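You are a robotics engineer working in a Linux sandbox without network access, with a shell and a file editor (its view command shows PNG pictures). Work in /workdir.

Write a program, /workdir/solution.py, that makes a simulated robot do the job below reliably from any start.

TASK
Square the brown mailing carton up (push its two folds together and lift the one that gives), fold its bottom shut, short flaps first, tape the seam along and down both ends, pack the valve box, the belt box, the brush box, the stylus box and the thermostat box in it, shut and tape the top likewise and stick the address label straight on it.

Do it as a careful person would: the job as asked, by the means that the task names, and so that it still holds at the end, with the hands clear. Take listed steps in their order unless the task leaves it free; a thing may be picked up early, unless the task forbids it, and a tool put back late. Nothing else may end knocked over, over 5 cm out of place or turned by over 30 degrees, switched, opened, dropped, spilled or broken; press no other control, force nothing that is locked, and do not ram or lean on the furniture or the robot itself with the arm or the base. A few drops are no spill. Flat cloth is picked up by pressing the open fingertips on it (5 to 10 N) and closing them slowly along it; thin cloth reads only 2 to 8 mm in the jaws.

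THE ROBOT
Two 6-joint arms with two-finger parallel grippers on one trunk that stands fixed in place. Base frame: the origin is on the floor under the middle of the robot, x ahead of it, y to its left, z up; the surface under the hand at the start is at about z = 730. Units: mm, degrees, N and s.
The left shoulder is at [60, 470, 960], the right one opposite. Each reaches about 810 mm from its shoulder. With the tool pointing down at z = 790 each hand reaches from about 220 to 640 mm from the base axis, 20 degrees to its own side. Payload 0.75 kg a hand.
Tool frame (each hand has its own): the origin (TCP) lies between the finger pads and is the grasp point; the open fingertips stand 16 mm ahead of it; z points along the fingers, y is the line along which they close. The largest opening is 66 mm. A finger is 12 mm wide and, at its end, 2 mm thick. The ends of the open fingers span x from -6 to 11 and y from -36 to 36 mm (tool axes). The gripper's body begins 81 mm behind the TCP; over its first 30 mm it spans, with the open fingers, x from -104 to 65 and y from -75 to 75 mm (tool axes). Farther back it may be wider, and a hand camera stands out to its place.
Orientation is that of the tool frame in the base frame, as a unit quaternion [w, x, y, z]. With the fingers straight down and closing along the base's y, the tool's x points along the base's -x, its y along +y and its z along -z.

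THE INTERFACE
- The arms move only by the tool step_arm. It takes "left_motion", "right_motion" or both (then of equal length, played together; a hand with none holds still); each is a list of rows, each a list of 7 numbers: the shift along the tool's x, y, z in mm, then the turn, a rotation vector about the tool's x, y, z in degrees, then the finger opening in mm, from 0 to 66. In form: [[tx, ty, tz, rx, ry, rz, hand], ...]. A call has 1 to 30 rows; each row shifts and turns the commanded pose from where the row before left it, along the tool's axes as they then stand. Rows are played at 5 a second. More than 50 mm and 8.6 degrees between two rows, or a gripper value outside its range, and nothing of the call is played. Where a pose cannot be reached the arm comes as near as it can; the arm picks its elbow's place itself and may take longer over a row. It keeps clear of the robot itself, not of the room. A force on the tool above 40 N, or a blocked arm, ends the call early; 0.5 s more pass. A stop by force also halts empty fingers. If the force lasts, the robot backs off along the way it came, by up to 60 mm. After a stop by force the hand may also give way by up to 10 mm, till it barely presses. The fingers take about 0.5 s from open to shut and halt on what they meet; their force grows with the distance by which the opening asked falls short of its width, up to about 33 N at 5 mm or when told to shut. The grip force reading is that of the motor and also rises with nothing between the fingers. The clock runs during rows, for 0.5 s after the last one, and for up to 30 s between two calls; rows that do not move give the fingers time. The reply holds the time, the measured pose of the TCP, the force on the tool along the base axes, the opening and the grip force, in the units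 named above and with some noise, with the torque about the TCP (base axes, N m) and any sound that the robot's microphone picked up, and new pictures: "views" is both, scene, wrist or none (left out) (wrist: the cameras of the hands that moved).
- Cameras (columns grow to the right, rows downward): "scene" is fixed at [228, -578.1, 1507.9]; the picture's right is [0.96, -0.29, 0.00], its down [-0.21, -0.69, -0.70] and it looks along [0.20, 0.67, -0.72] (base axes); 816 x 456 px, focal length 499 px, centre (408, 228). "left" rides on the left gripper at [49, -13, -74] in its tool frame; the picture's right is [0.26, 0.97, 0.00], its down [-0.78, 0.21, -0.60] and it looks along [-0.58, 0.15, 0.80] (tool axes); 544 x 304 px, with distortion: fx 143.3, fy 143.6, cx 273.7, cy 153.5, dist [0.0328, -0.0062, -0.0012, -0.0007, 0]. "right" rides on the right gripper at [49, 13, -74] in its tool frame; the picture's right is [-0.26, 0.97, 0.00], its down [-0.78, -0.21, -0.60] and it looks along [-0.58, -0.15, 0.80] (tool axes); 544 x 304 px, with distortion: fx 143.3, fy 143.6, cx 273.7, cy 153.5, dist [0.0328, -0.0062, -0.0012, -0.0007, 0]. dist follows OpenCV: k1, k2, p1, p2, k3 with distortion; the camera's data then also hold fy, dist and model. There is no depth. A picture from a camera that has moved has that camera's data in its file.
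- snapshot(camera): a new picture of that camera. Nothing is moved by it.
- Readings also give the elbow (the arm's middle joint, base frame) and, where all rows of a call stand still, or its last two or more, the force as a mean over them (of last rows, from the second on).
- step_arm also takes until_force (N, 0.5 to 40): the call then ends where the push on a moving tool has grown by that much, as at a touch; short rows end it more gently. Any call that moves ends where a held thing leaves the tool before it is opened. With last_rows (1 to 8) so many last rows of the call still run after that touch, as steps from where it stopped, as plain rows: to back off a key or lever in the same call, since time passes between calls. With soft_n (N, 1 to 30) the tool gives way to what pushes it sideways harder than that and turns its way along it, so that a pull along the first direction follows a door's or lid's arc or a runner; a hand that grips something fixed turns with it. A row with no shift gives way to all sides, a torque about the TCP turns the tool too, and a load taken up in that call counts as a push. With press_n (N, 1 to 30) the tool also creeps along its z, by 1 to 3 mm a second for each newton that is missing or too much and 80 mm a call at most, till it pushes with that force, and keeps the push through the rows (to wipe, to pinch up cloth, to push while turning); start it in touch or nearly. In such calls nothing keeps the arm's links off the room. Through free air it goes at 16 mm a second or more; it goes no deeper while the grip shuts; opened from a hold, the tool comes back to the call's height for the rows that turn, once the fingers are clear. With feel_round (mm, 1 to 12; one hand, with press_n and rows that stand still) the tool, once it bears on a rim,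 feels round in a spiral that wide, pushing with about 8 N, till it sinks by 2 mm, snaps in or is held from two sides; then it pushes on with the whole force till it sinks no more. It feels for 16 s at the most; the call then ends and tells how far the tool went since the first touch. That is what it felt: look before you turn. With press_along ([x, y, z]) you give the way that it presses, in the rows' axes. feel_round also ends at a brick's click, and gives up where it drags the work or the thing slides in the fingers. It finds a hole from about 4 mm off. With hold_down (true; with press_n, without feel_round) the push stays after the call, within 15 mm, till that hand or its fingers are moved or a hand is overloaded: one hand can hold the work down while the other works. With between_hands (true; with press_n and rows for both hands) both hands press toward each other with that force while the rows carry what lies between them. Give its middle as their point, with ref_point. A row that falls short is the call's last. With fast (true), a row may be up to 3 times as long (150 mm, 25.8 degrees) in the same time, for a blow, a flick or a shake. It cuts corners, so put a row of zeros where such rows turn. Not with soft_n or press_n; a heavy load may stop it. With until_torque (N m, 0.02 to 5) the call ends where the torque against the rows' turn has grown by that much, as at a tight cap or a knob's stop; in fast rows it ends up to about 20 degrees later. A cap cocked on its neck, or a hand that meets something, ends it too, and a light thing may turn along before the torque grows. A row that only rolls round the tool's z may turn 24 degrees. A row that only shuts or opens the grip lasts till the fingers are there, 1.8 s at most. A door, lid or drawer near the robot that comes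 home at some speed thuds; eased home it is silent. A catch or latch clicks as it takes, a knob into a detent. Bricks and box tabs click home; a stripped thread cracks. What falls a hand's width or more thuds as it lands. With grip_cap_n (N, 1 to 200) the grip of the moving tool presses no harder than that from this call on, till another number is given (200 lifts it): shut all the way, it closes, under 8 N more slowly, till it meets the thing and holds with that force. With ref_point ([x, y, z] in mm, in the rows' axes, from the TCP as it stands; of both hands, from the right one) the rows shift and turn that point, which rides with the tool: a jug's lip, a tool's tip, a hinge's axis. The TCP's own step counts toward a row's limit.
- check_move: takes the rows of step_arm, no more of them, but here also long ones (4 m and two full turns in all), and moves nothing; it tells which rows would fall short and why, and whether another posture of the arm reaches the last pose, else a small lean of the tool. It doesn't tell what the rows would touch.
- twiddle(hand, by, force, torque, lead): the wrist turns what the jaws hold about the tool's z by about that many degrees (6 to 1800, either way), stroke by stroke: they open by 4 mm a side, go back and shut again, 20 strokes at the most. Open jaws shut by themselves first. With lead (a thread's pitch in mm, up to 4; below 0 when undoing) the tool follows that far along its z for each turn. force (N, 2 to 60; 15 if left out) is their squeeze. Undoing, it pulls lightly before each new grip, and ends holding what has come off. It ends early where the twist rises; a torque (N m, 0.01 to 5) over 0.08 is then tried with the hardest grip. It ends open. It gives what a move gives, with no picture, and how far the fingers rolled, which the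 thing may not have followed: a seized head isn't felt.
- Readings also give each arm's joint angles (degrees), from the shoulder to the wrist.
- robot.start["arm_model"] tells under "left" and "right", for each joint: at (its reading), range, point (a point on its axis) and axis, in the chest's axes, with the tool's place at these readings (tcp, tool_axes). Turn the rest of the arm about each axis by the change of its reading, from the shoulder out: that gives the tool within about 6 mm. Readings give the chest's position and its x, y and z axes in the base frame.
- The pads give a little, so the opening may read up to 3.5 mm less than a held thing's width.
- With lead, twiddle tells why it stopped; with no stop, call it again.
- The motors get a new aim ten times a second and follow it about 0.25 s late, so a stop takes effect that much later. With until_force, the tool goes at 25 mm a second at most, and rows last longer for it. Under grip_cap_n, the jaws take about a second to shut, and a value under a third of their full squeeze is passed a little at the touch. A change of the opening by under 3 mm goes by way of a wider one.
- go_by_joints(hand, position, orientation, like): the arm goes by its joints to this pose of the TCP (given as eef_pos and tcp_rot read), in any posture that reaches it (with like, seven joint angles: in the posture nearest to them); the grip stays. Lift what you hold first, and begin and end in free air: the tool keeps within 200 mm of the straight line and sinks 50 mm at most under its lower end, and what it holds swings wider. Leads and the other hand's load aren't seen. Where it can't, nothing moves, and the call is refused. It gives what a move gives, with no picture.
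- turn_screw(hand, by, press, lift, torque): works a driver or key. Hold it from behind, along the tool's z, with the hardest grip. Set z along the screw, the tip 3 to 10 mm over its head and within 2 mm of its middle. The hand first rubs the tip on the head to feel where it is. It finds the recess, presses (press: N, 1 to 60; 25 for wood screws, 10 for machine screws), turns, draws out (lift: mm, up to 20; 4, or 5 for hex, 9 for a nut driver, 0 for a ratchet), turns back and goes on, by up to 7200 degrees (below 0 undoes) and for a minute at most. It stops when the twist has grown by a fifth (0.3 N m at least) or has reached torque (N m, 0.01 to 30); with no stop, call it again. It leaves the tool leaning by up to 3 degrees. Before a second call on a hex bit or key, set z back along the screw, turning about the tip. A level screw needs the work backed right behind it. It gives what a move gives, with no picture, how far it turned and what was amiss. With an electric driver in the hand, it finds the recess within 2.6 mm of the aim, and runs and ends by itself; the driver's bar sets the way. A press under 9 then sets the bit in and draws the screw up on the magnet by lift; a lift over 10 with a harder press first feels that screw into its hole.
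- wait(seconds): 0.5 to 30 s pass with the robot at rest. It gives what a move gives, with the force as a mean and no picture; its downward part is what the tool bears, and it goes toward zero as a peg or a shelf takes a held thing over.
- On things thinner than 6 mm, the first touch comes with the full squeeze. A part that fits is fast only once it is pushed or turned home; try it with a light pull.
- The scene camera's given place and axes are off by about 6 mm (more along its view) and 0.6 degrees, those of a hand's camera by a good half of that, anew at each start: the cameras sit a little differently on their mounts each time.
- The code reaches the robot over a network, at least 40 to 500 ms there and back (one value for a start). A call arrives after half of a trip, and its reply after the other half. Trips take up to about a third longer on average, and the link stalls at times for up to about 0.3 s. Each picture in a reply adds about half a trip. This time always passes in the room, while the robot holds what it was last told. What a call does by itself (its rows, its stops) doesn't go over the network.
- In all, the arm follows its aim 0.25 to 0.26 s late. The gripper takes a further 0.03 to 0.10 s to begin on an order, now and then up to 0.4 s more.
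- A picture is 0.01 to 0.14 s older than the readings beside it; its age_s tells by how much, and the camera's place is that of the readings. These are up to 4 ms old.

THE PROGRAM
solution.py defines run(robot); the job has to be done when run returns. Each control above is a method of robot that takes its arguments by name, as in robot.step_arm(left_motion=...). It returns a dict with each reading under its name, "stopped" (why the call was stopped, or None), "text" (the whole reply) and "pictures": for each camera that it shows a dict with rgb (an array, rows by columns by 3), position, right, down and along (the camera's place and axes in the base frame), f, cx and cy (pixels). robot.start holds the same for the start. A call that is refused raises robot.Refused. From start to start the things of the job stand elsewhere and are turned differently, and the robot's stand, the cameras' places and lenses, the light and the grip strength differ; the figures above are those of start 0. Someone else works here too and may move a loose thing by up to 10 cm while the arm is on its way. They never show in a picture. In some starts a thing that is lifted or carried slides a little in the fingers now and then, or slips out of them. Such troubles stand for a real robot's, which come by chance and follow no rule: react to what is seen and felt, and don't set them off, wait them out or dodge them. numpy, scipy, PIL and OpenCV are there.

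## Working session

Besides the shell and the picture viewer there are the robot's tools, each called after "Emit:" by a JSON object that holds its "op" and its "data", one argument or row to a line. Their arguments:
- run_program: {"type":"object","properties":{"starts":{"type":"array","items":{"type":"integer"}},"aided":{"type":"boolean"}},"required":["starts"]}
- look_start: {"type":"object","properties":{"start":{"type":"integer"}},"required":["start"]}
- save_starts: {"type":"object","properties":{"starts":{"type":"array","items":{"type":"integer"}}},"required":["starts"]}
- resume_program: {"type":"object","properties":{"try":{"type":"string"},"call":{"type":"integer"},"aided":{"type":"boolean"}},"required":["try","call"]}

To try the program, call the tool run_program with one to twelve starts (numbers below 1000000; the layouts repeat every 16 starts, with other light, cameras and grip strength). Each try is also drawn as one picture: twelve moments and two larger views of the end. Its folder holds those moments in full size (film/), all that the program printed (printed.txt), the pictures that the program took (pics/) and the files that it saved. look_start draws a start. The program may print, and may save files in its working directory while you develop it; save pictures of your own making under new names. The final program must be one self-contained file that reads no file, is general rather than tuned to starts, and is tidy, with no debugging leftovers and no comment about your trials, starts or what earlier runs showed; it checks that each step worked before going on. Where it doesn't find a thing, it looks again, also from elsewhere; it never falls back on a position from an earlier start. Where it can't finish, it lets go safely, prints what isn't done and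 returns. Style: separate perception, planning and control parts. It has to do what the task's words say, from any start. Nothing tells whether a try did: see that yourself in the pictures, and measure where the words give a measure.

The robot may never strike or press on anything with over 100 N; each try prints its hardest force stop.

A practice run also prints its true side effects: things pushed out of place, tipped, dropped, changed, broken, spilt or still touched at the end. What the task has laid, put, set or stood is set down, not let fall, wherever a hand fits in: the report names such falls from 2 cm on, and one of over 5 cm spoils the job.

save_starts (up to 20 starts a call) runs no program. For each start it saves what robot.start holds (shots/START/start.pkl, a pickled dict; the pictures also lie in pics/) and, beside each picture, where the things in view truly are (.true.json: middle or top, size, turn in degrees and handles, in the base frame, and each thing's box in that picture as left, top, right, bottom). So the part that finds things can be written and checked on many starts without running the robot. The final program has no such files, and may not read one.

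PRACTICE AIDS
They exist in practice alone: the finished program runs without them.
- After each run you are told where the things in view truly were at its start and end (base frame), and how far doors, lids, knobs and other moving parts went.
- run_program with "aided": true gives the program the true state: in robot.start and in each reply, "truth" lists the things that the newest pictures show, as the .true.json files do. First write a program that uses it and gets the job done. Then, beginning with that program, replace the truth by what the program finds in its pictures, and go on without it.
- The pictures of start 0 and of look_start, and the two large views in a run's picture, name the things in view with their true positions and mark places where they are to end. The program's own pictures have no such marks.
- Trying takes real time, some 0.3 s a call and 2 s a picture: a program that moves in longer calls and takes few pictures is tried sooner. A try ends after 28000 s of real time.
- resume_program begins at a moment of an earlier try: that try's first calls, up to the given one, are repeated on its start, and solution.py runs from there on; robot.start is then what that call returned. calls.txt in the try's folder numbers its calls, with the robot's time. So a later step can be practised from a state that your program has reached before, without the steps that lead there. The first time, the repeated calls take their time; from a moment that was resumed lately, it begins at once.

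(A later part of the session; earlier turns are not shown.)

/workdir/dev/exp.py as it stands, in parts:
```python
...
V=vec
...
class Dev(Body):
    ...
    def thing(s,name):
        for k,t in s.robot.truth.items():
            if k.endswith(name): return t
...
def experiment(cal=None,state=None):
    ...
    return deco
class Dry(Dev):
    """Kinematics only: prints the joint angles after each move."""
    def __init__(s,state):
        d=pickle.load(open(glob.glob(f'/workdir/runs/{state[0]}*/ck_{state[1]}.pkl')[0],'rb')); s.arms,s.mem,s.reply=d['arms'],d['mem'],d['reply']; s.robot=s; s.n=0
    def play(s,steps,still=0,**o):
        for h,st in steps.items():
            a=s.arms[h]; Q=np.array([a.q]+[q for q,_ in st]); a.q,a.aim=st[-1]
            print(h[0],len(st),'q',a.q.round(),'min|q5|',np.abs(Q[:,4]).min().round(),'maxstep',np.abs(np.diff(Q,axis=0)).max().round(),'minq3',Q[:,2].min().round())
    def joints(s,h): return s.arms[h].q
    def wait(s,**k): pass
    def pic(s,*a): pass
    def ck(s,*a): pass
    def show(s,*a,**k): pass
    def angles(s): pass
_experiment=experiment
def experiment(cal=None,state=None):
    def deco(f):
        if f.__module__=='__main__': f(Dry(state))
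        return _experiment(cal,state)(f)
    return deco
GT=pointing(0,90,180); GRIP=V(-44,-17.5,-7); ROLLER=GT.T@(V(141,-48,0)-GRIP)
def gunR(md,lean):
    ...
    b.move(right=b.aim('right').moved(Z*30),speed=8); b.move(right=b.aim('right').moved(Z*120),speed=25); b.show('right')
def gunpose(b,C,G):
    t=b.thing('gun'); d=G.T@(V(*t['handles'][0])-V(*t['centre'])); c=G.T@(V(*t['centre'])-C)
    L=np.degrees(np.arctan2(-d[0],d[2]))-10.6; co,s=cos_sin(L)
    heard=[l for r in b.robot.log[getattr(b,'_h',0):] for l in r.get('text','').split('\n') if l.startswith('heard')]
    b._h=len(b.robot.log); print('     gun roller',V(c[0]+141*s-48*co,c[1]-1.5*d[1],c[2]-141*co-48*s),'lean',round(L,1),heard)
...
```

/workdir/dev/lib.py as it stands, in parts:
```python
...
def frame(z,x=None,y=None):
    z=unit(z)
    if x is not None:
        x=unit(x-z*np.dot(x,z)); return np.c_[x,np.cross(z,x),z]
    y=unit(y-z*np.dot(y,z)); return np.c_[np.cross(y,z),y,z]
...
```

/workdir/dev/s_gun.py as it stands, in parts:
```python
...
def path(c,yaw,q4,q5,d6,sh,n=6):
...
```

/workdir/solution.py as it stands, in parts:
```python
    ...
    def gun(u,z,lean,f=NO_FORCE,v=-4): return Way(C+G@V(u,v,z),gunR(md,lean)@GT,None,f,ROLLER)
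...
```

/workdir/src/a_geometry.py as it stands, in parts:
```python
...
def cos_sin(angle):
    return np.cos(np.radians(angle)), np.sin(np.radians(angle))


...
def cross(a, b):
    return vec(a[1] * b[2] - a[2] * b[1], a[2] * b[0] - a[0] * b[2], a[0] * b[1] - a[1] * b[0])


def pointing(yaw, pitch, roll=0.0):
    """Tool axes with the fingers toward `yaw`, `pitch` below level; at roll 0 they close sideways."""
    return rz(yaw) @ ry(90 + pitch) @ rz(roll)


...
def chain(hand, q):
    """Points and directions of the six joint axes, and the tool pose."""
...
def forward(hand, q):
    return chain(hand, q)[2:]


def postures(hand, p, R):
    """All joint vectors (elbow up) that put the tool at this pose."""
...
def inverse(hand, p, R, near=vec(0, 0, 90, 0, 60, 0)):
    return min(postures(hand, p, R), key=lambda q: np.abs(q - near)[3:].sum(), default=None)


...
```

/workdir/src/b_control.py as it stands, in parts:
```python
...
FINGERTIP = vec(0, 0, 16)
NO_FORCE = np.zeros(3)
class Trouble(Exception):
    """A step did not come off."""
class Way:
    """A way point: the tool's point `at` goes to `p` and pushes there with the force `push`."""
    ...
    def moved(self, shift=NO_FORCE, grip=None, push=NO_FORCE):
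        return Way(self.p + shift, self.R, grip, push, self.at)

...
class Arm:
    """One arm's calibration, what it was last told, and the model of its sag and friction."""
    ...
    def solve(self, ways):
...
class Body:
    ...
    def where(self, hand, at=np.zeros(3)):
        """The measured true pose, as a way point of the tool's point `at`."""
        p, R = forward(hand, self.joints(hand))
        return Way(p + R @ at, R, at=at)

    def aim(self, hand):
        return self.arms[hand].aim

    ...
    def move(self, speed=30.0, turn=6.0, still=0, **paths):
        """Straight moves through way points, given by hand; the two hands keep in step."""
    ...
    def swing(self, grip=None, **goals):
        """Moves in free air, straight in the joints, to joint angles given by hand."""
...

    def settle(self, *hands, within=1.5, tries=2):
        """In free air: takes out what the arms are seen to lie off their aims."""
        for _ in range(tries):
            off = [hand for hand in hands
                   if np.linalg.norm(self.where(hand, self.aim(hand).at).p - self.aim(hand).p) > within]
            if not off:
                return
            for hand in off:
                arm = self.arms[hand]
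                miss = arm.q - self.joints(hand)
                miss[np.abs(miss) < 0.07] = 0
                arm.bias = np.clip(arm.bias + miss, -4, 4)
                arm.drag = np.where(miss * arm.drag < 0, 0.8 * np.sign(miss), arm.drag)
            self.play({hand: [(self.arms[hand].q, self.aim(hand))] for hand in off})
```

```bash
cd /workdir && cat > src/d_job.py <<'P'
# ======================================================================================
# Planning: the steps of the job, as way points in the frames of the things
# ======================================================================================

HANDS = {'left': -1, 'right': 1}        # the end of the carton at which each hand works
PARK = {'left': vec(-20, -25, 95, 0, 80, 0), 'right': vec(20, -25, 95, 0, 80, 0)}

GUN_TO_TOOL = pointing(0, 90, 180)
GUN_GRIP, GUN_ROLLER, GUN_RIM, GUN_MASS = vec(-44, -17.5, -7), vec(141, -48, 0), vec(141, -48, -29), vec(25, 0, 0)


def on_gun(point):
    """A point of the held tape gun, in the tool's frame."""
    return GUN_TO_TOOL.T @ (point - GUN_GRIP)


class Place:
    """Where a thing stands: its origin and the way its first axis points."""

    def __init__(self, origin, yaw):
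        self.origin, self.yaw, self.R = np.asarray(origin, float), yaw, rz(yaw)

    def point(self, *local):
        return self.origin + self.R @ vec(*local)

    def way(self, local, R, grip=None, push=NO_FORCE, at=FINGERTIP):
        return Way(self.point(*local), self.R @ R, grip, self.R @ push, at)


class Job:
    def __init__(self, body, eyes):
        self.body, self.eyes = body, eyes

    def approach(self, grip=None, **ways):
        """Swings from the parking posture to way points in free air."""
        goals = {}
        for hand, way in ways.items():
            goals[hand] = inverse(hand, way.tcp, way.R, vec(0, 0, 0, 0, 60, 0))
            if goals[hand] is None:
                raise Trouble(f'the {hand} hand cannot reach {way.p.round()}')
        self.body.swing(grip, **goals)

    def park(self, *hands):
        self.body.swing(**{hand: PARK[hand] for hand in hands or HANDS})

    def both(self, make, *specs, **options):
        self.body.move(**{hand: [make(end, *spec) for spec in specs] for hand, end in HANDS.items()}, **options)

    def enter(self, make, *spec):
        ways = {hand: make(end, *spec) for hand, end in HANDS.items()}
        self.approach(ways['left'].grip, **ways)

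    # ---- carrying the carton between both hands ----

    @staticmethod
    def clasp(spot, grip, spin):
        def make(end, centre, yaw, roll, pitch, gap, squeeze):
            G = rz(yaw) @ rx(roll)
            return Way(centre + G @ (spot + end * (113.5 + gap) * X), G @ pointing(90 + 90 * end, pitch, spin), grip,
                       -end * squeeze * G[:, 0] + 0.1 * squeeze * Z, FINGERTIP)
        return make

    def stand_on_head(self, tube, goal):
        """Lifts the lying tube by its end walls and stands it on its top flaps."""
        hands = self.clasp(vec(0, -18, 8), 46, 0)
        start, end = tube.origin + 83.5 * Z, goal.origin + 131.5 * Z
        middle = vec(*(start + end)[:2] / 2, 905)
        self.enter(hands, start + 130 * Z, tube.yaw, 0, 35, 45, 0)
        self.both(hands, (start, tube.yaw, 0, 25, 25, 0))
        self.body.settle('left', 'right', within=3)
        self.both(hands, (start, tube.yaw, 0, 25, 0, 0), (start, tube.yaw, 0, 25, 0, 7), speed=6)
        self.both(hands, (start + 50 * Z, tube.yaw, 0, 25, 0, 7), (middle, (tube.yaw + goal.yaw) / 2, -45, 5, 0, 7),
                  (end + 30 * Z, goal.yaw, -90, 0, 0, 7), speed=15, turn=5)
        self.both(hands, (end - 2 * Z, goal.yaw, -90, 0, 0, 7), speed=5)
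        self.both(hands, (end - 2 * Z, goal.yaw, -90, 0, 0, 0), (end, goal.yaw, -90, 0, 25, 0), speed=8)
        self.both(hands, (end + 150 * Z, goal.yaw, -90, 0, 30, 0))
        self.park()

    def turn_over(self, carton, goal):
        """Lifts the carton off its top flaps and sets it down on its taped bottom."""
        hands = self.clasp(vec(0, 0, -5), 60, 180)
        start, end = carton.origin + 131.5 * Z, goal.origin + 52.5 * Z
        middle = vec(*(start + end)[:2] / 2, 960)
        self.enter(hands, start + 130 * Z, carton.yaw, 0, 40, 40, 0)
        self.both(hands, (start, carton.yaw, 0, 38, 25, 0))
        self.body.settle('left', 'right', within=3)
        self.both(hands, (start, carton.yaw, 0, 38, 0, 0), (start, carton.yaw, 0, 38, 0, 7), speed=6)
        self.both(hands, (start + 40 * Z, carton.yaw, 0, 30, 0, 7), (middle, goal.yaw, 0, 5, 0, 7),
                  (middle, goal.yaw, -90, 0, 0, 7), (middle, goal.yaw, -180, -10, 0, 7),
                  (end + 25 * Z, goal.yaw, -180, -42, 0, 7), speed=15, turn=5)
        self.both(hands, (end - 2 * Z, goal.yaw, -180, -42, 0, 7), speed=5)
        self.both(hands, (end - 2 * Z, goal.yaw, -180, -42, 0, 0), (end, goal.yaw, -180, -42, 30, 0), speed=8)
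        self.both(hands, (end + 170 * Z, goal.yaw, -180, -42, 45, 0))
        self.park()

    # ---- flaps; `rim` has its origin in the middle of the opening, level with the long flaps' hinges ----

    def flare_long_flaps(self, rim):
        """Bends both long flaps outward, which makes room for the hands between them."""
        def finger(end, v, z):
            return rim.way((0, -end * v, z), pointing(90 + 90 * end, 62), 0)

        def on_flap(end, angle, push=0.0):
            c, s = cos_sin(angle)
            way = finger(end, 81.5 + 55 * s - 4 * c, 55 * c + 4 * s)
            return way.moved(grip=0, push=push * rim.R @ vec(0, -end * c, -s))

        self.enter(finger, 58, 115)
        self.both(finger, (58, 55), speed=20)
        self.both(on_flap, (0, 0), (25, 1), (50, 1.5), (75, 2), (95, 2), speed=10)
        self.body.wait(3)
        self.both(on_flap, (70, 0), (40, 0), speed=15)
        self.both(finger, (105, 110))

    def fold_short_flaps(self, rim, deepest):
        """Folds both short flaps beyond level and holds them there, so that they spring back to about level."""
        def finger(end, u, z, pitch, push=NO_FORCE):
            return rim.way((end * u, 0, z), rx(12 * (end > 0)) @ pointing(90 + 90 * end, pitch), 30, push)

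        def on_flap(end, angle, push):
            c, s = cos_sin(angle)
            return finger(end, 111.5 - 50 * s + 5 * c, -3.5 + 50 * c + 5 * s, np.interp(angle, (0, 90, 140), (60, 65, 75)),
                          -push * vec(end * c, 0, s))

        self.enter(finger, 145, 115, 60)
        self.both(finger, (140, 50, 60), speed=20)
        self.body.settle('left', 'right', within=3)
        self.both(on_flap, (0, 0), (30, 1.5), (60, 2.5), (90, 3), (115, 3.5), (deepest, 4), speed=9)
        self.body.wait(9)
        self.both(on_flap, (90, 0), (55, 0), speed=15)
        self.both(finger, (110, 110, 60))

    def fold_long_flaps(self, rim):
        """Folds both long flaps and leaves the left hand holding them down astride the seam."""
        def finger(end, v, z, push=NO_FORCE):
            return rim.way((0, -end * v, z), pointing(90 + 90 * end, 55), 0, push)

        def on_flap(end, angle, push):
            c, s = cos_sin(angle)
            v, z = (87 - 81 * s, 81 * c - 27) if angle < 0 else (81.5 - 52 * s + 5 * c, 52 * c + 3 * s)
            return finger(end, v, z, push * vec(0, end * c, -s))

        def astride(v, z, push=0.0):
            return rim.way((-55, v, z), pointing(-15, 58), 66, -push * Z)

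        self.enter(finger, 178, 100)
        self.both(finger, (178, 5), speed=20)
        self.both(on_flap, (-65, 0), (-45, 0), (-20, 1), (0, 1.5), (30, 2), (60, 2.5), (90, 4), speed=11)
        self.body.wait(3)
        self.body.move(left=[on_flap(-1, 50, 0), on_flap(-1, 15, 0), astride(45, 95), astride(25, 55), astride(8, 25)], speed=15)
        self.body.move(left=astride(0, 2, 12), speed=8)
        self.body.move(right=[finger(1, 40, 40), finger(1, 60, 120)])
        self.park('right')

    # ---- the tape gun ----

    @staticmethod
    def tipping(gun, q):
        """Steps that raise the gun's handle while its roller rests on the table, which spares the grip its weight."""
        steps, start = [], q
        for share in np.arange(1, 15) / 14:
            q = vec(*q[:3], start[3] + 55 * share, start[4] + (88 - start[4]) * share, start[5])
            for _ in range(8):
                points, axes, tcp, R = chain('right', q)
                rim = tcp + R @ on_gun(GUN_RIM)
                miss = gun.point(*GUN_RIM) - 25 * share * X + 12 * np.hypot(*R[2, :2]) * Z - rim
                q[:3] += np.degrees(np.linalg.solve(np.cross(axes[:3], rim - points[:3]).T, miss))
            steps.append((q, Way(*forward('right', q))))
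        return steps

    def take_gun(self, gun):
        body, arm = self.body, self.body.arms['right']
        grasp = gun.way(GUN_GRIP, GUN_TO_TOOL, at=np.zeros(3))
        self.approach(45, right=grasp.moved(110 * Z))
        body.move(right=grasp.moved(50 * Z))
        body.settle('right')
        body.move(right=grasp, speed=12)
        body.move(right=grasp.moved(grip=0), still=2)
        arm.load = (0.3, np.zeros(3))
        self.gun_path = [(arm.q, grasp)] + self.tipping(gun, arm.q)
        body.play({'right': self.gun_path[1:]})
        arm.load = (0.45, on_gun(GUN_MASS))
        body.move(right=body.aim('right').moved(25 * Z), speed=8)
        body.move(right=body.aim('right').moved(110 * Z), speed=25)
        self.gun_aloft = arm.q
        body.swing(right=vec(0, -25, 105, arm.q[3], 0, arm.q[5]))
        body.swing(right=vec(0, -25, 105, 0, -10, 0))

    def put_gun_back(self):
        body, arm = self.body, self.body.arms['right']
        body.swing(right=vec(0, -25, 105, 0, -10, 0))
        body.swing(right=vec(0, -25, 105, self.gun_aloft[3], 0, self.gun_aloft[5]))
        body.swing(right=self.gun_aloft)
        body.move(right=self.gun_path[-1][1].moved(20 * Z), speed=25)
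        body.move(right=self.gun_path[-1][1], speed=5)
        arm.load = (0.3, np.zeros(3))
        body.play({'right': self.gun_path[::-1]})
        arm.load = (0.0, np.zeros(3))
        body.move(right=body.aim('right').moved(grip=45), still=2)
        body.move(right=body.aim('right').moved(110 * Z), speed=20)
        self.park('right')

    def tape(self, rim):
        """One strip up the right wall, along the seam and down the left wall, while the left hand holds the carton."""
        body = self.body

        def roller(u, z, lean, along=0.0, down=0.0):
            c, s = cos_sin(lean)
            R = np.array([[s, c, 0], [0, 0, 1], [-c, s, 0]]) * vec(1, 1, -1)
            return rim.way((u, 0, z + 1.5), R @ GUN_TO_TOOL, push=vec(along, 0, -down), at=on_gun(GUN_ROLLER))

        def aside(z, push=0.0):
            return rim.way((-35, 58, z), pointing(-45, 42), 0, -push * Z)

        ready = roller(190, 50, -12)
        body.swing(right=inverse('right', ready.tcp, ready.R, body.arms['right'].q))
        body.move(right=roller(148, -52, -15))
        body.settle('right')
        body.move(right=roller(126, -52, -15, -3.5), speed=5)
        body.move(right=roller(126, 2, -15, -3.5), speed=8)
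        body.move(right=[roller(124, 12, -15, -2.5), roller(116, 16, -15, -1.5), roller(104, 14, -12, -1),
                         roller(92, 12, -8, -1, 4.5)], speed=4)
        body.move(right=roller(20, 12, -5, -1, 4.5), speed=8)
        body.move(left=[body.aim('left').moved(25 * Z), aside(30)], speed=15)
        body.move(left=aside(2, 10), speed=8)
        body.move(right=roller(-30, 12, 0, -0.5, 4.5), speed=8)
        body.move(right=roller(-100, 12, 35, 0, 4), speed=6, turn=4)
        self.mark('corner')
        body.move(right=[roller(-118, 12, 42, 0, 1.5), roller(-132, 4, 50), roller(-134, -14, 54)], speed=4, turn=4)
        body.move(right=roller(-126, -14, 54, 3), speed=4)
        body.move(right=roller(-126, -52, 54, 3), speed=6)
        self.mark('wall')
        body.move(right=roller(-126, -58, 30, 2), speed=4, turn=3)
        body.move(right=[roller(-150, -58, 30), roller(-160, 30, 20), roller(-100, 70, 0)], speed=15)
        body.move(left=[aside(30), aside(110)])
        self.park('left')

    def mark(self, name):
        pass
P
python3 - <<'P'
s=open('/workdir/src/b_control.py').read()
s=s.replace("    def settle(self,","    def wait(self, seconds):\n        self.reply = self.robot.wait(seconds=seconds)\n\n    def settle(self,")
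open('/workdir/src/b_control.py','w').write(s)
s=open('/workdir/dev/exp.py').read()
a=s.index('class Dry(Dev)'); z=s.index('_experiment=experiment')
s=s[:a]+'''HAND=np.array([(x,y,z) for x in(-15,15) for y in(-75,0,75) for z in(-81,-111)]+[(x,y,z) for x in(-104,-60) for y in(-21,21) for z in(-92,-128)]+[(65,y,z) for y in(-25,25) for z in(-66,-111)]+[(x,y,z) for x,y in((40,0),(-40,0),(0,40),(0,-40)) for z in(-140,-200,-235)],float)
def boxdist(P,lo,hi):
    d=np.maximum(lo-P,P-hi); return np.where(d.max(1)>0,np.linalg.norm(np.maximum(d,0),axis=1),d.max(1)).min()
class Dry(Dev):
    """Kinematics only: prints the joint angles and clearances of each move."""
    feeder=V(559,-280,0); quiet=False
    def __init__(s,state=None):
        if state: d=pickle.load(open(glob.glob(f'/workdir/runs/{state[0]}*/ck_{state[1]}.pkl')[0],'rb')); s.arms,s.mem,s.reply=d['arms'],d['mem'],d['reply']
        else:
            s.arms={h:Arm(h) for h in SIDE}; s.mem={}
            for h,a in s.arms.items(): a.q=PARK[h]; a.aim=Way(*forward(h,a.q))
        s.robot=s; s.n=0; s.t=0
    def play(s,steps,still=0,**o):
        n=max(map(len,steps.values())); s.t+=n/5+.7; pts={}
        for h,a in s.arms.items():
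            Q=[q for q,_ in steps.get(h,[(a.q,0)])]; Q+=Q[-1:]*(n-len(Q)); pts[h]=np.array([p+HAND@R.T for p,R in (forward(h,q) for q in Q)])
        gap=min(np.linalg.norm(l[:,None]-r[None],axis=2).min() for l,r in zip(pts['left'],pts['right']))
        fr=[f for f in traceback.extract_stack() if f.filename.endswith(('d_job.py','solution.py')) and f.name not in('both','enter','approach','park')][-1]
        for h,st in steps.items():
            a=s.arms[h]; Q=np.array([a.q]+[q for q,_ in st]); a.q,a.aim=st[-1]; P=pts[h].reshape(-1,3)
            c=dict(table=P[:,2].min()-730,slab=boxdist(P,V(-400,-700,0),V(170,700,833)),feeder=boxdist(P,s.feeder+V(-60,-62,0),s.feeder+V(85,62,805)),hands=gap)
            w=[f'{k}={v:.0f}' for k,v in c.items() if v<(25 if k!='hands' else 45)]
            if Q[:,2].min()<50: w+=[f'q3={Q[:,2].min():.0f}']
            if np.abs(Q[:,4]).min()<12: w+=['q5~0']
            if np.abs(Q[:,[3,5]]).max()>165: w+=['limit']
            if np.abs(np.diff(Q,axis=0)).max()>14: w+=[f'step={np.abs(np.diff(Q,axis=0)).max():.0f}']
            if w or not s.quiet: print(fr.name[:12],fr.lineno,h[0],len(st),a.q.round(),*w)
    def joints(s,h): return s.arms[h].q
    def wait(s,seconds): s.t+=seconds
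    def pic(s,*a): pass
    def ck(s,*a): pass
    def show(s,*a,**k): pass
    def angles(s): pass
'''+s[z:s.index('GT=pointing')]+s[s.index('def gunpose'):]
open('/workdir/dev/exp.py','w').write(s)
P
cat > dev/dry.py <<'P'
import sys; sys.path.insert(0,'/workdir/dev')
from exp import *
Dry.quiet=len(sys.argv)<2
def attempt(f,*a):
    try: f(*a)
    except Trouble as e:
        print('  TROUBLE',f.__name__,e,[x.lineno for x in traceback.extract_tb(e.__traceback__) if x.name==f.__name__])
        for h,x in b.arms.items(): x.q=PARK[h]; x.aim=Way(*forward(h,x.q))
for dx,dy,T,P in ((-50,50,(375,15,-50),(360,60,-68)),(100,0,(420,-30,-62),(420,60,-72))):
    print('=====',dx,dy); b=Dry(); b.feeder=V(559+dx,-280+dy,0); j=Job(b,None)
    at=lambda p,z:Place(V(p[0],p[1],z),p[2])
    attempt(j.stand_on_head,at((413,60,-94),730),at(T,730))
    for f,*a in ((j.flare_long_flaps,),(j.fold_short_flaps,145),(j.fold_long_flaps,)): attempt(f,at(T,912),*a)
    attempt(j.take_gun,at((439+dx,-430+dy,-14),759)); attempt(j.tape,at(T,912)); attempt(j.put_gun_back)
    attempt(j.turn_over,at(T,730),at(P,730)); print(b.t)
P
python3 dev/dry.py
```

```text
===== -50 50
  TROUBLE stand_on_head the left hand cannot reach [316. 114. 912.] [72]
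flare_long_f 108 l 15 [-49.  18.  74.  -0.  60.   1.] hands=32
flare_long_f 108 r 15 [ 48.  30.  55.  28.  91. -81.] hands=32
flare_long_f 109 l 4 [-49.  20.  83.  -1.  49.   1.] hands=32
flare_long_f 109 r 4 [ 48.  30.  66.  28.  81. -86.] hands=32
fold_short_f 125 r 5 [  31.   36.   46.   32.   91. -100.] q3=46
fold_short_f 126 r 4 [  31.   35.   60.   32.   80. -106.] q3=46
fold_short_f 128 l 18 [-57.  19.  99.   2.  46.  -8.] hands=15
fold_short_f 128 r 18 [ 44.  36.  72.  16.  60. -94.] hands=15
fold_short_f 130 l 7 [-58.   9. 103.   5.  41. -11.] hands=21
fold_short_f 130 r 7 [  40.   34.   65.   29.   72. -100.] hands=21
fold_long_fl 148 l 21 [-53.  20.  96.   3.  29.  -5.] hands=18
fold_long_fl 148 r 21 [ 45.  38.  65.  36.  77. -93.] hands=18
fold_long_fl 150 l 18 [-52.  10. 104. -12.  35.  21.] hands=24
fold_long_fl 151 l 4 [-53.  12. 106. -12.  31.  21.] hands=20
fold_long_fl 152 r 5 [ 45.  28.  59.  35.  89. -84.] hands=27
take_gun 186 r 15 [   0.  -25.  105.   56.    0. -132.] q5~0
take_gun 187 r 11 [  0. -25. 105.   0. -10.   0.] q5~0
tape 216 r 11 [ 26.   6. 106. -33. -26.  43.] q5~0
tape 224 l 9 [-33.  19.  99. -57.  52.  94.] step=16
put_gun_back 191 r 19 [  0. -25. 105.   0. -10.   0.] q5~0
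put_gun_back 192 r 11 [   0.  -25.  105.   56.    0. -132.] q5~0
put_gun_back 193 r 15 [ -13.   17.   89.   56.  100. -132.] q5~0
turn_over 84 r 29 [ 25.  53.  32.  50. 105.  85.] q3=32
turn_over 85 l 5 [-62.   7. 143. 156.  23.  15.] slab=9 q5~0 step=37
turn_over 85 r 5 [26. 56. 50. 50. 90. 68.] q3=32
turn_over 87 l 7 [-61.  10. 138. 156.  21.  16.] slab=11
  TROUBLE turn_over the left hand cannot reach [309. 114. 913.] [88]
164.19999999999996
===== 100 0
flare_long_f 108 l 14 [-47.  39.  39.  -7.  75.  16.] hands=32 q3=39
flare_long_f 108 r 14 [ 42.  25.  63.  27.  85. -76.] hands=32
flare_long_f 109 l 4 [-47.  37.  54.  -8.  62.  18.] hands=32 q3=39
flare_long_f 109 r 4 [ 42.  26.  73.  28.  76. -82.] hands=32
flare_long_f 110 l 13 [-39.  45.  50. -12.  60.  27.] q3=46
flare_long_f 112 l 4 [-41.  42.  47. -11.  65.  23.] q3=47
flare_long_f 113 l 3 [-42.  45.  29. -10.  80.  20.] q3=29
fold_short_f 125 l 6 [-49.   2.  96.  -8.  53.  16.] q3=29
fold_short_f 128 l 18 [-52.  30.  81.  -3.  54.  11.] hands=15
fold_short_f 128 r 18 [ 38.  32.  80.  16.  55. -89.] hands=15
fold_short_f 130 l 7 [-51.  20.  87.  -7.  47.  14.] hands=21
fold_short_f 130 r 7 [ 34.  28.  75.  28.  65. -97.] hands=21
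fold_long_fl 146 l 6 [-34.  47.  30. -17.  72.  29.] q3=30
fold_long_fl 147 l 5 [-34.  45.  52. -20.  53.  36.] q3=30
fold_long_fl 148 l 21 [-49.  33.  74. -12.  39.  20.] hands=18
fold_long_fl 148 r 21 [ 39.  34.  73.  37.  70. -91.] hands=18
fold_long_fl 150 l 18 [-47.  24.  84. -22.  46.  42.] hands=24
fold_long_fl 151 l 4 [-48.  25.  87. -23.  42.  43.] hands=20
fold_long_fl 152 r 5 [ 40.  23.  67.  34.  83. -81.] hands=27
take_gun 186 r 14 [   0.  -25.  105.   56.    0. -145.] q5~0
take_gun 187 r 13 [  0. -25. 105.   0. -10.   0.] q5~0
tape 216 r 9 [ 21.  -0. 114. -16. -25.  27.] q5~0
tape 229 r 15 [  84.   59.   36.   86.  -56. -138.] q3=36
tape 230 r 2 [  83.   57.   41.   85.  -56. -134.] q3=36
tape 231 r 7 [  83.   59.   44.   81.  -56. -128.] q3=41
tape 233 r 9 [ 79.  43.  68.  74. -54. -94.] q3=44
put_gun_back 191 r 18 [  0. -25. 105.   0. -10.   0.] q5~0
put_gun_back 192 r 13 [   0.  -25.  105.   56.    0. -145.] q5~0
put_gun_back 193 r 14 [ -17.   33.   66.   56.   99. -145.] q5~0
turn_over 85 l 5 [ -47.   15.  129. -141.   19.  -28.] step=27
  TROUBLE turn_over the left hand cannot reach [383. 122. 963.] [88]
179.7
```

```bash
cd /workdir && python3 - <<'P'
s=open('src/d_job.py').read()
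a=s.index('    def approach('); z=s.index('    # ---- the tape gun')
s=s[:a]+'''    def approach(self, grip=None, wrist_up=(), **ways):
        """Swings to way points in free air; the hands named in `wrist_up` bend their wrists the other way."""
        goals = {}
        for hand, way in ways.items():
            found = [q for q in postures(hand, way.tcp, way.R) if (q[4] < 0) == (hand in wrist_up)]
            if not found:
                raise Trouble(f'the {hand} hand cannot reach {way.p.round()}')
            goals[hand] = found[0]
        self.body.swing(grip, **goals)

    def park(self, *hands):
        self.body.swing(**{hand: PARK[hand] for hand in hands or HANDS})

    def both(self, make, *specs, **options):
        self.body.move(**{hand: [make(end, *spec) for spec in specs] for hand, end in HANDS.items()}, **options)

    def enter(self, make, *spec, wrist_up=()):
        ways = {hand: make(end, *spec) for hand, end in HANDS.items()}
        self.approach(ways['left'].grip, wrist_up, **ways)

    # ---- carrying the carton between both hands ----

    @staticmethod
    def clasp(spot, grip, spin):
        """Way points of both hands' open fingertips on a spot of the end walls."""
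        def make(end, centre, yaw, roll, pitches, gap, squeeze):
            G = rz(yaw) @ rx(roll)
            return Way(centre + G @ (spot + end * (113.5 + gap) * X), G @ pointing(90 + 90 * end, pitches[end > 0], spin),
                       grip, -end * squeeze * G[:, 0] + 0.1 * squeeze * Z, FINGERTIP)
        return make

    def stand_on_head(self, tube, goal):
        """Lifts the lying tube by its end walls and stands it on its top flaps."""
        hands = self.clasp(vec(0, -18, 8), 46, 0)
        start, end = tube.origin + 83.5 * Z, goal.origin + 131.5 * Z
        middle = vec(*(start + end)[:2] / 2, 905)
        low, level = (20, 25), (0, -15)
        self.enter(hands, start + 130 * Z, tube.yaw, 0, low, 45, 0, wrist_up=['left'])
        self.both(hands, (start, tube.yaw, 0, low, 25, 0))
        self.body.settle('left', 'right', within=3)
        self.both(hands, (start, tube.yaw, 0, low, 0, 0), (start, tube.yaw, 0, low, 0, 7), speed=6)
        self.both(hands, (start + 50 * Z, tube.yaw, 0, low, 0, 7), (middle, (tube.yaw + goal.yaw) / 2, -45, (0, 0), 0, 7),
                  (end + 30 * Z, goal.yaw, -90, level, 0, 7), speed=15, turn=5)
        self.both(hands, (end - 2 * Z, goal.yaw, -90, level, 0, 7), speed=5)
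        self.both(hands, (end - 2 * Z, goal.yaw, -90, level, 0, 0), (end, goal.yaw, -90, level, 25, 0), speed=8)
        self.both(hands, (end + 130 * Z, goal.yaw, -90, level, 35, 0))
        self.park()

    def turn_over(self, carton, goal):
        """Lifts the carton off its top flaps and sets it down on its taped bottom."""
        hands = self.clasp(vec(0, 0, -10), 60, 180)
        start, end = carton.origin + 131.5 * Z, goal.origin + 52.5 * Z
        middle = vec(*(start + end)[:2] / 2, 950)
        low, level, steep = (15, 35), (0, 0), (-40, -42)
        self.enter(hands, start + 80 * Z, carton.yaw, 0, (5, 30), 30, 0, wrist_up=['left'])
        self.both(hands, (start, carton.yaw, 0, low, 22, 0))
        self.body.settle('left', 'right', within=3)
        self.both(hands, (start, carton.yaw, 0, low, 0, 0), (start, carton.yaw, 0, low, 0, 7), speed=6)
        self.both(hands, (start + 30 * Z, carton.yaw, 0, (10, 30), 0, 7), (middle, goal.yaw, 0, level, 0, 7),
                  (middle, goal.yaw, -90, level, 0, 7), (middle, goal.yaw, -180, level, 0, 7),
                  (end + 25 * Z, goal.yaw, -180, steep, 0, 7), speed=15, turn=5)
        self.both(hands, (end - 2 * Z, goal.yaw, -180, steep, 0, 7), speed=5)
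        self.both(hands, (end - 2 * Z, goal.yaw, -180, steep, 0, 0), (end, goal.yaw, -180, steep, 30, 0), speed=8)
        self.both(hands, (end + 150 * Z, goal.yaw, -180, steep, 45, 0))
        self.park()

    # ---- flaps; `rim` has its origin in the middle of the opening, level with the long flaps' hinges ----

    def flare_long_flaps(self, rim):
        """Bends both long flaps outward, which makes room for the hands between them."""
        def finger(end, v, z, push=NO_FORCE):
            return rim.way((-15, -end * v, z), pointing(90 + 90 * end, 58, 90 + 90 * end), 0, push)

        def on_flap(end, angle, push):
            c, s = cos_sin(angle)
            return finger(end, 81.5 + 58 * s - 4 * c, 58 * c + 4 * s, push * vec(0, -end * c, -s))

        self.enter(finger, 58, 105)
        self.both(finger, (58, 58), speed=20)
        self.both(on_flap, (0, 0), (25, 1), (50, 1.5), (75, 2), (95, 2), speed=10)
        self.body.wait(3)
        self.mark('flared')
        self.both(on_flap, (70, 0), (40, 0), speed=15)
        self.both(finger, (100, 100))

    def fold_short_flaps(self, rim, deepest):
        """Folds both short flaps beyond level and holds them there, so that they spring back to about level."""
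        def finger(end, u, z, pitch, push=NO_FORCE):
            return rim.way((end * u, 0, z), rx(12 * (end > 0)) @ pointing(90 + 90 * end, pitch, 90 + 90 * end), 30, push)

        def on_flap(end, angle, push):
            c, s = cos_sin(angle)
            return finger(end, 111.5 - 50 * s + 5 * c, -3.5 + 50 * c + 5 * s, np.interp(angle, (0, 90, 140), (60, 68, 76)),
                          -push * vec(end * c, 0, s))

        self.enter(finger, 140, 100, 60)
        self.both(finger, (135, 50, 60), speed=20)
        self.body.settle('left', 'right', within=3)
        self.both(on_flap, (0, 0), (30, 1.5), (60, 2.5), (90, 3), (115, 3.5), (deepest, 4), speed=9)
        self.body.wait(9)
        self.mark('short')
        self.both(on_flap, (90, 0), (55, 0), speed=15)
        self.both(finger, (100, 90, 60))

    def fold_long_flaps(self, rim):
        """One hand pins the carton while the other folds; the left hand ends astride the seam, holding both flaps."""
        body = self.body

        def finger(end, v, z, push=NO_FORCE):
            return rim.way((50 * end, -end * v, z), pointing(70 + 90 * end, 58, 90 + 90 * end), 0, push)

        def on_flap(end, angle, push):
            c, s = cos_sin(angle)
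            v, z = (87 - 81 * s, 81 * c - 27) if angle < 0 else (81.5 - 52 * s + 5 * c, 52 * c + 2 * s)
            return finger(end, v, z, push * vec(0, end * c, -s))

        def folding(end):
            return [on_flap(end, *spec) for spec in ((-65, 0), (-45, 0), (-20, 1), (0, 1.5), (30, 2), (60, 2.5), (90, 4))]

        def pin(z, push=0.0):
            return rim.way((-106, 40, z), pointing(-20, 60), 0, -push * Z)

        def astride(v, z, push=0.0):
            return rim.way((-55, v, z), pointing(-15, 60), 66, -push * Z)

        self.approach(0, left=pin(80), right=finger(1, 178, 90))
        body.move(left=pin(15), right=finger(1, 178, 5), speed=20)
        body.move(left=pin(-2, 8), speed=6)
        body.move(right=folding(1), speed=11)
        body.move(right=on_flap(1, 90, 9))
        body.move(left=[pin(40), pin(90), finger(-1, 178, 90), finger(-1, 178, 5)])
        body.move(left=folding(-1), speed=11, still=10)
        self.mark('long')
        body.move(left=[on_flap(-1, 50, 0), on_flap(-1, 10, 0), astride(55, 95), astride(38, 62), astride(10, 28)], speed=15)
        body.move(left=astride(0, 2, 12), speed=8)
        body.move(right=[finger(1, 35, 30), finger(1, 80, 100)])
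        self.park('right')

'''+s[z:]
s=s.replace("def aside(z, push=0.0):\n            return rim.way((-35, 58, z), pointing(-45, 42), 0, -push * Z)","def aside(z, push=0.0):\n            return rim.way((-35, 58, z), pointing(-45, 45), 0, -push * Z)")
open('src/d_job.py','w').write(s)
s=open('dev/dry.py').read().replace("(375,15,-50)","(375,11,-50)").replace("(420,-30,-62)","(420,-45,-60)")
open('dev/dry.py','w').write(s)
P
python3 dev/dry.py | grep -v "_gun.*q5~0"
```

```text
===== -50 50
stand_on_hea 71 l 28 [ -8.  17. 116. 103. -74. -49.] q5~0
stand_on_hea 77 l 7 [-62.  33. 144. -12. -87. -89.] slab=4
stand_on_hea 77 r 7 [ 23.  59.  68.  89.  92. -38.] feeder=-2
stand_on_hea 78 l 6 [-63.  33. 149. -13. -92. -90.] slab=4
stand_on_hea 78 r 6 [ 20.  61.  65.  87.  94. -36.] feeder=-2
stand_on_hea 80 l 14 [-20. -25.  95.   0.  80.   0.] q5~0
flare_long_f 111 l 14 [-49.  13.  84.  -0.  51.   1.] hands=34
flare_long_f 111 r 14 [48. 29. 60. 32. 87. 97.] hands=34
flare_long_f 112 l 3 [-49.  15.  91.  -0.  42.   1.] hands=34
flare_long_f 112 r 3 [48. 29. 68. 32. 80. 93.] hands=34
fold_short_f 132 l 18 [-57.  20.  97.   2.  48.  -9.] hands=44
fold_short_f 132 r 18 [44. 36. 73. 15. 60. 86.] hands=44
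tape 233 r 11 [ 26.   6. 106. -34. -26.  43.] q5~0
tape 241 l 9 [-35.  19.  96. -52.  52.  89.] step=14
  TROUBLE turn_over the left hand cannot reach [283. 121. 932.] [88]
177.8
===== 100 0
stand_on_hea 71 l 28 [ -8.  17. 116. 103. -74. -49.] q5~0
stand_on_hea 80 l 19 [-20. -25.  95.   0.  80.   0.] q5~0
flare_long_f 111 l 15 [-47.  32.  55.  -8.  62.  14.] hands=34
flare_long_f 111 r 15 [41. 24. 69. 32. 83. 98.] hands=34
flare_long_f 112 l 3 [-47.  32.  63.  -8.  53.  16.] hands=34
flare_long_f 112 r 3 [41. 25. 76. 33. 75. 94.] hands=34
fold_short_f 132 l 18 [-54.  33.  76.  -2.  57.   7.] hands=44
fold_short_f 132 r 18 [37. 31. 81. 15. 56. 88.] hands=44
fold_long_fl 164 l 12 [-30.  42.  57. -27.  63.  59.] q3=41
tape 233 r 9 [ 18.   1. 113. -28. -26.  37.] q5~0
tape 252 l 6 [-35.  38.  49. -43.  78.  73.] q3=49
tape 253 l 13 [-20. -25.  95.   0.  80.   0.] q3=49
turn_over 88 l 29 [-49.  19. 138.  13. -62. 175.] q5~0 limit
  TROUBLE turn_over the left hand cannot reach [350.  77. 905.] [89]
185.3
```

```bash
cd /workdir && python3 - <<'P'
s=open('src/d_job.py').read()
s=s.replace("def clasp(spot, grip, spin):","def clasp(spot, grip, spins):").replace("G @ pointing(90 + 90 * end, pitches[end > 0], spin),\n                       grip,","G @ R,\n                       grip,")
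s=s.replace("            G = rz(yaw) @ rx(roll)\n","            G, R = rz(yaw) @ rx(roll), pointing(90 + 90 * end, pitches[end > 0], spins[end > 0])\n")
s=s.replace("self.clasp(vec(0, -18, 8), 46, 0)","self.clasp(vec(0, -23, 5), 40, (0, 0))").replace("low, level = (20, 25), (0, -15)","low, level = (20, 25), (15, 0)")
s=s.replace("self.clasp(vec(0, 0, -10), 60, 180)","self.clasp(vec(0, 0, -10), 60, (0, 180))").replace("(0, 0), (-40, -42)","(0, 0), (-48, -42)")
s=s.replace("goal.yaw, -180,","goal.yaw, 180,").replace("(middle, goal.yaw, -90, level, 0, 7), (middle, goal.yaw, 180","(middle, goal.yaw, 90, level, 0, 7), (middle, goal.yaw, 180")
open('src/d_job.py','w').write(s)
P
python3 dev/dry.py v | grep  "stand_on\|turn_over\|==="
```

```text
===== -50 50
stand_on_hea 71 l 28 [ -8.  16. 118. 102. -74. -48.] q5~0
stand_on_hea 71 r 28 [  30.   13.  118.   91.   49. -124.]
stand_on_hea 72 l 5 [-11.  37. 117.  93. -69. -28.]
stand_on_hea 72 r 5 [  33.   35.  116.  111.   51. -150.]
stand_on_hea 74 l 7 [-15.  38. 116.  90. -67. -28.]
stand_on_hea 74 r 7 [  36.   36.  113.  112.   49. -148.]
stand_on_hea 75 l 26 [-48.  24. 145.  17. -80. -93.]
stand_on_hea 75 r 26 [ 24.  67.  44.  84. 105. -22.] q3=44
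  TROUBLE stand_on_head the right hand cannot reach [452. -73. 887.] [77]
turn_over 88 l 17 [-65.  13. 152. -16. -70.   4.] q5~0
turn_over 88 r 17 [ 23.  54.  45.  57. 100.  74.] q3=45
turn_over 89 l 3 [-64.  25. 148. -15. -69.   2.] slab=9
turn_over 89 r 3 [25. 57. 51. 52. 91. 66.] feeder=23 q3=45
turn_over 91 l 6 [-63.  26. 144. -14. -65.   2.] slab=13
turn_over 91 r 6 [27. 56. 54. 53. 89. 67.] feeder=23
turn_over 92 l 55 [-40.  12. 139.  63. -21. 140.] slab=24 limit
turn_over 92 r 55 [  34.   43.   84.   59.   58. -113.]
turn_over 95 l 6 [-40.  18. 139.  51. -24. 153.]
turn_over 95 r 6 [  34.   46.   84.   60.   57. -116.] feeder=23
turn_over 96 l 6 [-37.  15. 145.  51. -26. 156.]
turn_over 96 r 6 [  31.   45.   86.   59.   59. -118.] feeder=7
turn_over 97 l 6 [-35. -16. 139. 131. -29.  71.] step=18
turn_over 97 r 6 [  29.   29.   81.   51.   71. -101.] feeder=20
turn_over 98 l 34 [-20. -25.  95.   0.  80.   0.] q5~0
turn_over 98 r 34 [ 20. -25.  95.   0.  80.   0.]
===== 100 0
stand_on_hea 71 l 28 [ -8.  16. 118. 102. -74. -48.] q5~0
stand_on_hea 71 r 28 [  30.   13.  118.   91.   49. -124.]
stand_on_hea 72 l 5 [-11.  37. 117.  93. -69. -28.]
stand_on_hea 72 r 5 [  33.   35.  116.  111.   51. -150.]
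stand_on_hea 74 l 7 [-15.  38. 116.  90. -67. -28.]
stand_on_hea 74 r 7 [  36.   36.  113.  112.   49. -148.]
stand_on_hea 75 l 25 [ -39.   30.  126.   38.  -71. -105.]
stand_on_hea 75 r 25 [ 15.  59.  61.  82. 103. -31.]
stand_on_hea 77 l 7 [ -39.   36.  124.   37.  -75. -101.]
stand_on_hea 77 r 7 [ 15.  63.  59.  82. 103. -33.]
stand_on_hea 78 l 6 [ -38.   35.  130.   39.  -77. -100.]
stand_on_hea 78 r 6 [ 13.  64.  56.  81. 105. -32.]
stand_on_hea 79 l 5 [ -37.    9.  133.   45.  -60. -117.]
stand_on_hea 79 r 5 [ 12.  51.  56.  84. 108. -18.]
stand_on_hea 80 l 25 [-20. -25.  95.   0.  80.  -0.] q5~0
stand_on_hea 80 r 25 [ 20. -25.  95.   0.  80.   0.]
turn_over 88 l 16 [-49.  19. 138.  13. -62.  -5.] q5~0
turn_over 88 r 16 [15. 46. 61. 57. 94. 68.]
turn_over 89 l 3 [-49.  29. 134.  12. -58.  -4.]
turn_over 89 r 3 [17. 50. 66. 53. 85. 61.]
turn_over 91 l 6 [-50.  30. 129.  12. -55.  -4.]
turn_over 91 r 6 [19. 49. 68. 54. 83. 62.]
turn_over 92 l 56 [-30.  19. 126.  92. -26. 122.]
turn_over 92 r 56 [  31.   48.   73.   56.   61. -107.]
turn_over 95 l 6 [-30.  24. 126.  82. -27. 132.]
turn_over 95 r 6 [  31.   51.   73.   58.   59. -110.]
turn_over 96 l 6 [-27.  21. 131.  82. -29. 137.]
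turn_over 96 r 6 [  28.   50.   75.   57.   61. -112.]
turn_over 97 l 6 [-25.  -4. 126. 128. -39.  84.]
turn_over 97 r 6 [ 26.  35.  70.  50.  73. -97.]
turn_over 98 l 34 [-20. -25.  95.   0.  80.   0.] q5~0
turn_over 98 r 34 [ 20. -25.  95.   0.  80.   0.]
```

```bash
cd /workdir && python3 - <<'P'
s=open('src/d_job.py').read()
s=s.replace("    # ---- flaps;",'''    def carry(self, carton, goal, height, squeeze, weight):
        """Moves the standing carton just clear of the table, holding its end walls at this height."""
        hands = self.clasp(np.zeros(3), 60, (0, 0), weight / squeeze)
        start, end, pitches = carton.origin + height * Z, goal.origin + height * Z, (22, 48)
        self.enter(hands, start + 120 * Z, carton.yaw, 0, (10, 48), 35, 0, wrist_up=['left'])
        self.both(hands, (start, carton.yaw, 0, pitches, 22, 0))
        self.body.settle('left', 'right', within=3)
        self.both(hands, (start, carton.yaw, 0, pitches, 0, 0), (start, carton.yaw, 0, pitches, 0, squeeze), speed=6)
        self.both(hands, (start + 12 * Z, carton.yaw, 0, pitches, 0, squeeze), (end + 12 * Z, goal.yaw, 0, pitches, 0, squeeze),
                  speed=10, turn=3)
        self.both(hands, (end - 2 * Z, goal.yaw, 0, pitches, 0, squeeze), speed=5)
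        self.both(hands, (end - 2 * Z, goal.yaw, 0, pitches, 0, 0), (end, goal.yaw, 0, pitches, 22, 0), speed=8)
        self.both(hands, (end + 100 * Z, goal.yaw, 0, (10, 48), 30, 0))
        self.park()

    # ---- flaps;''')
s=s.replace("def clasp(spot, grip, spins):","def clasp(spot, grip, spins, lift=0.2):").replace("0.1 * squeeze * Z","lift / 2 * squeeze * Z").replace("(20, 25), (15, 0)","(20, 25), (0, 0)")
open('src/d_job.py','w').write(s)
s=open('dev/dry.py').read()
s=s.replace("at((413,60,-94),730),at(T,730))","at((413,60,-94),730),at(P,730))")
s=s.replace("    for f,*a in ((j.flare_long_flaps,),(j.fold_short_flaps,145),(j.fold_long_flaps,)): attempt(f,at(T,912),*a)\n","    attempt(j.flare_long_flaps,at(P,912)); attempt(j.fold_short_flaps,at(P,912),145); attempt(j.carry,at(P,730),at(T,730),140,7,1.4); attempt(j.fold_long_flaps,at(T,912))\n")
s=s.replace("at(P,730)); print(b.t)","at(P,730)); print(b.t)\n    attempt(j.flare_long_flaps,at(P,833)); attempt(j.fold_short_flaps,at(P,833),133); attempt(j.carry,at(P,730),at(T,730),65,10,6); attempt(j.fold_long_flaps,at(T,833))\n    attempt(j.take_gun,at((439+dx,-430+dy,-14),759)); attempt(j.tape,at(T,833)); attempt(j.put_gun_back)")
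s=s.replace("(360,60,-68)","(360,60,-75)").replace("(420,60,-72)","(410,60,-78)")
open('dev/dry.py','w').write(s)
s=open('dev/exp.py').read().replace("if np.abs(Q[:,4]).min()<12: w+=","if np.abs(Q[:,4]).min()<12 and traceback.extract_stack()[-2].name!='swing': w+=").replace("25 if k!='hands' else 45","20 if k!='hands' else 33")
open('dev/exp.py','w').write(s)
P
python3 dev/dry.py
```

```text
===== -50 50
stand_on_hea 77 r 7 [ 29.  47.  95. 101.  82. -53.] feeder=8
stand_on_hea 78 r 6 [ 25.  46.  97.  98.  84. -53.] feeder=5
carry 112 r 4 [ 27.  48.  38.  42. 101. -97.] q3=38
carry 113 r 16 [ 20. -25.  95.   0.  80.   0.] q3=38
tape 256 l 9 [-35.  19.  96. -52.  52.  89.] step=14
turn_over 88 r 17 [ 23.  54.  45.  57. 100.  74.] q3=45
turn_over 89 l 3 [-64.  25. 148. -15. -69.   2.] slab=9
turn_over 89 r 3 [25. 57. 51. 52. 91. 66.] q3=45
turn_over 91 l 6 [-63.  26. 144. -14. -65.   2.] slab=13
turn_over 96 r 6 [  32.   40.   96.   66.   51. -121.] feeder=1
turn_over 97 r 6 [  30.   23.   93.   54.   63. -100.] feeder=19
235.8
carry 105 r 5 [  35.   38.   94.   58.   48. -111.] feeder=9
carry 107 r 7 [  37.   39.   92.   58.   47. -108.] feeder=13
carry 108 l 11 [-63.  31. 141. -13. -61.   2.] slab=8
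carry 108 r 11 [  31.   55.   57.   42.   80. -112.] feeder=19
carry 110 l 3 [-63.  35. 140. -13. -63.   1.] slab=-5
carry 110 r 3 [  31.   57.   57.   42.   79. -113.] feeder=5
carry 111 l 6 [-64.  34. 145. -14. -67.   0.] slab=-6
carry 111 r 6 [  28.   57.   55.   42.   81. -114.] feeder=5
carry 112 l 4 [-65.  18. 151. -16. -70.   3.] slab=4
carry 112 r 4 [  27.   50.   50.   41.   91. -106.] q3=50
carry 113 r 17 [ 20. -25.  95.   0.  80.   0.] q3=50
tape 256 l 9 [-35.  27. 101. -61.  45. 103.] step=19
tape 263 r 7 [  90.   60.   58.   68.  -55. -109.] slab=13
===== 100 0
flare_long_f 126 r 16 [ 53.  37.  47.  24.  76. 130.] q3=47
flare_long_f 127 r 3 [ 53.  36.  57.  26.  67. 125.] q3=47
fold_long_fl 179 l 12 [-30.  42.  57. -27.  63.  59.] q3=41
tape 267 l 6 [-35.  38.  49. -43.  78.  73.] q3=49
tape 268 l 13 [-20. -25.  95.   0.  80.   0.] q3=49
237.00000000000003
```

```bash
cd /workdir && cat >> dev/exp.py <<'P'
def true_place(b,z,guess):
    if isinstance(b,Dry): return Place(V(*guess[:2],z),guess[2])
    b.pic('scene'); t=b.thing('inside'); print('   carton',t['top'],t['yaw'],'wanted',guess); b.angles()
    return Place(V(*t['top'][:2],z),t['yaw'])
def job(b):
    j=Job(b,None); j.__dict__.update(b.mem)
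    def mark(name): print('--',name); b.pic('scene',name); b.angles(); b.show('left','right')
    j.mark=mark; return j
def save(j,name):
    j.body.mem={k:v for k,v in j.__dict__.items() if k not in('body','eyes','mark')}; j.body.ck(name)
at=lambda p,z:Place(V(p[0],p[1],z),p[2])
Dry.quiet=True
P
cat > solution.py <<'P'
import sys; sys.path.insert(0,'/workdir/dev')
from exp import *
P=(370,60,-75); T=(385,-30,-57)
@experiment(cal=0,state=('022','squared'))
def run(b):
    j=job(b); b.move(right=b.aim('right').moved(Z*100)); j.park()
    j.stand_on_head(at((413,60.5,-94),730),at(P,730)); save(j,'stood')
    j.flare_long_flaps(true_place(b,912,P)); j.park(); save(j,'flared')
    j.fold_short_flaps(true_place(b,912,P),145); j.park(); save(j,'short')
    j.carry(true_place(b,730,P),at(T,730),140,7,1.4); save(j,'carried')
    j.fold_long_flaps(true_place(b,912,T)); true_place(b,912,T); save(j,'long')
P
python3 solution.py
```

```text
-- flared
-- short
-- long
```

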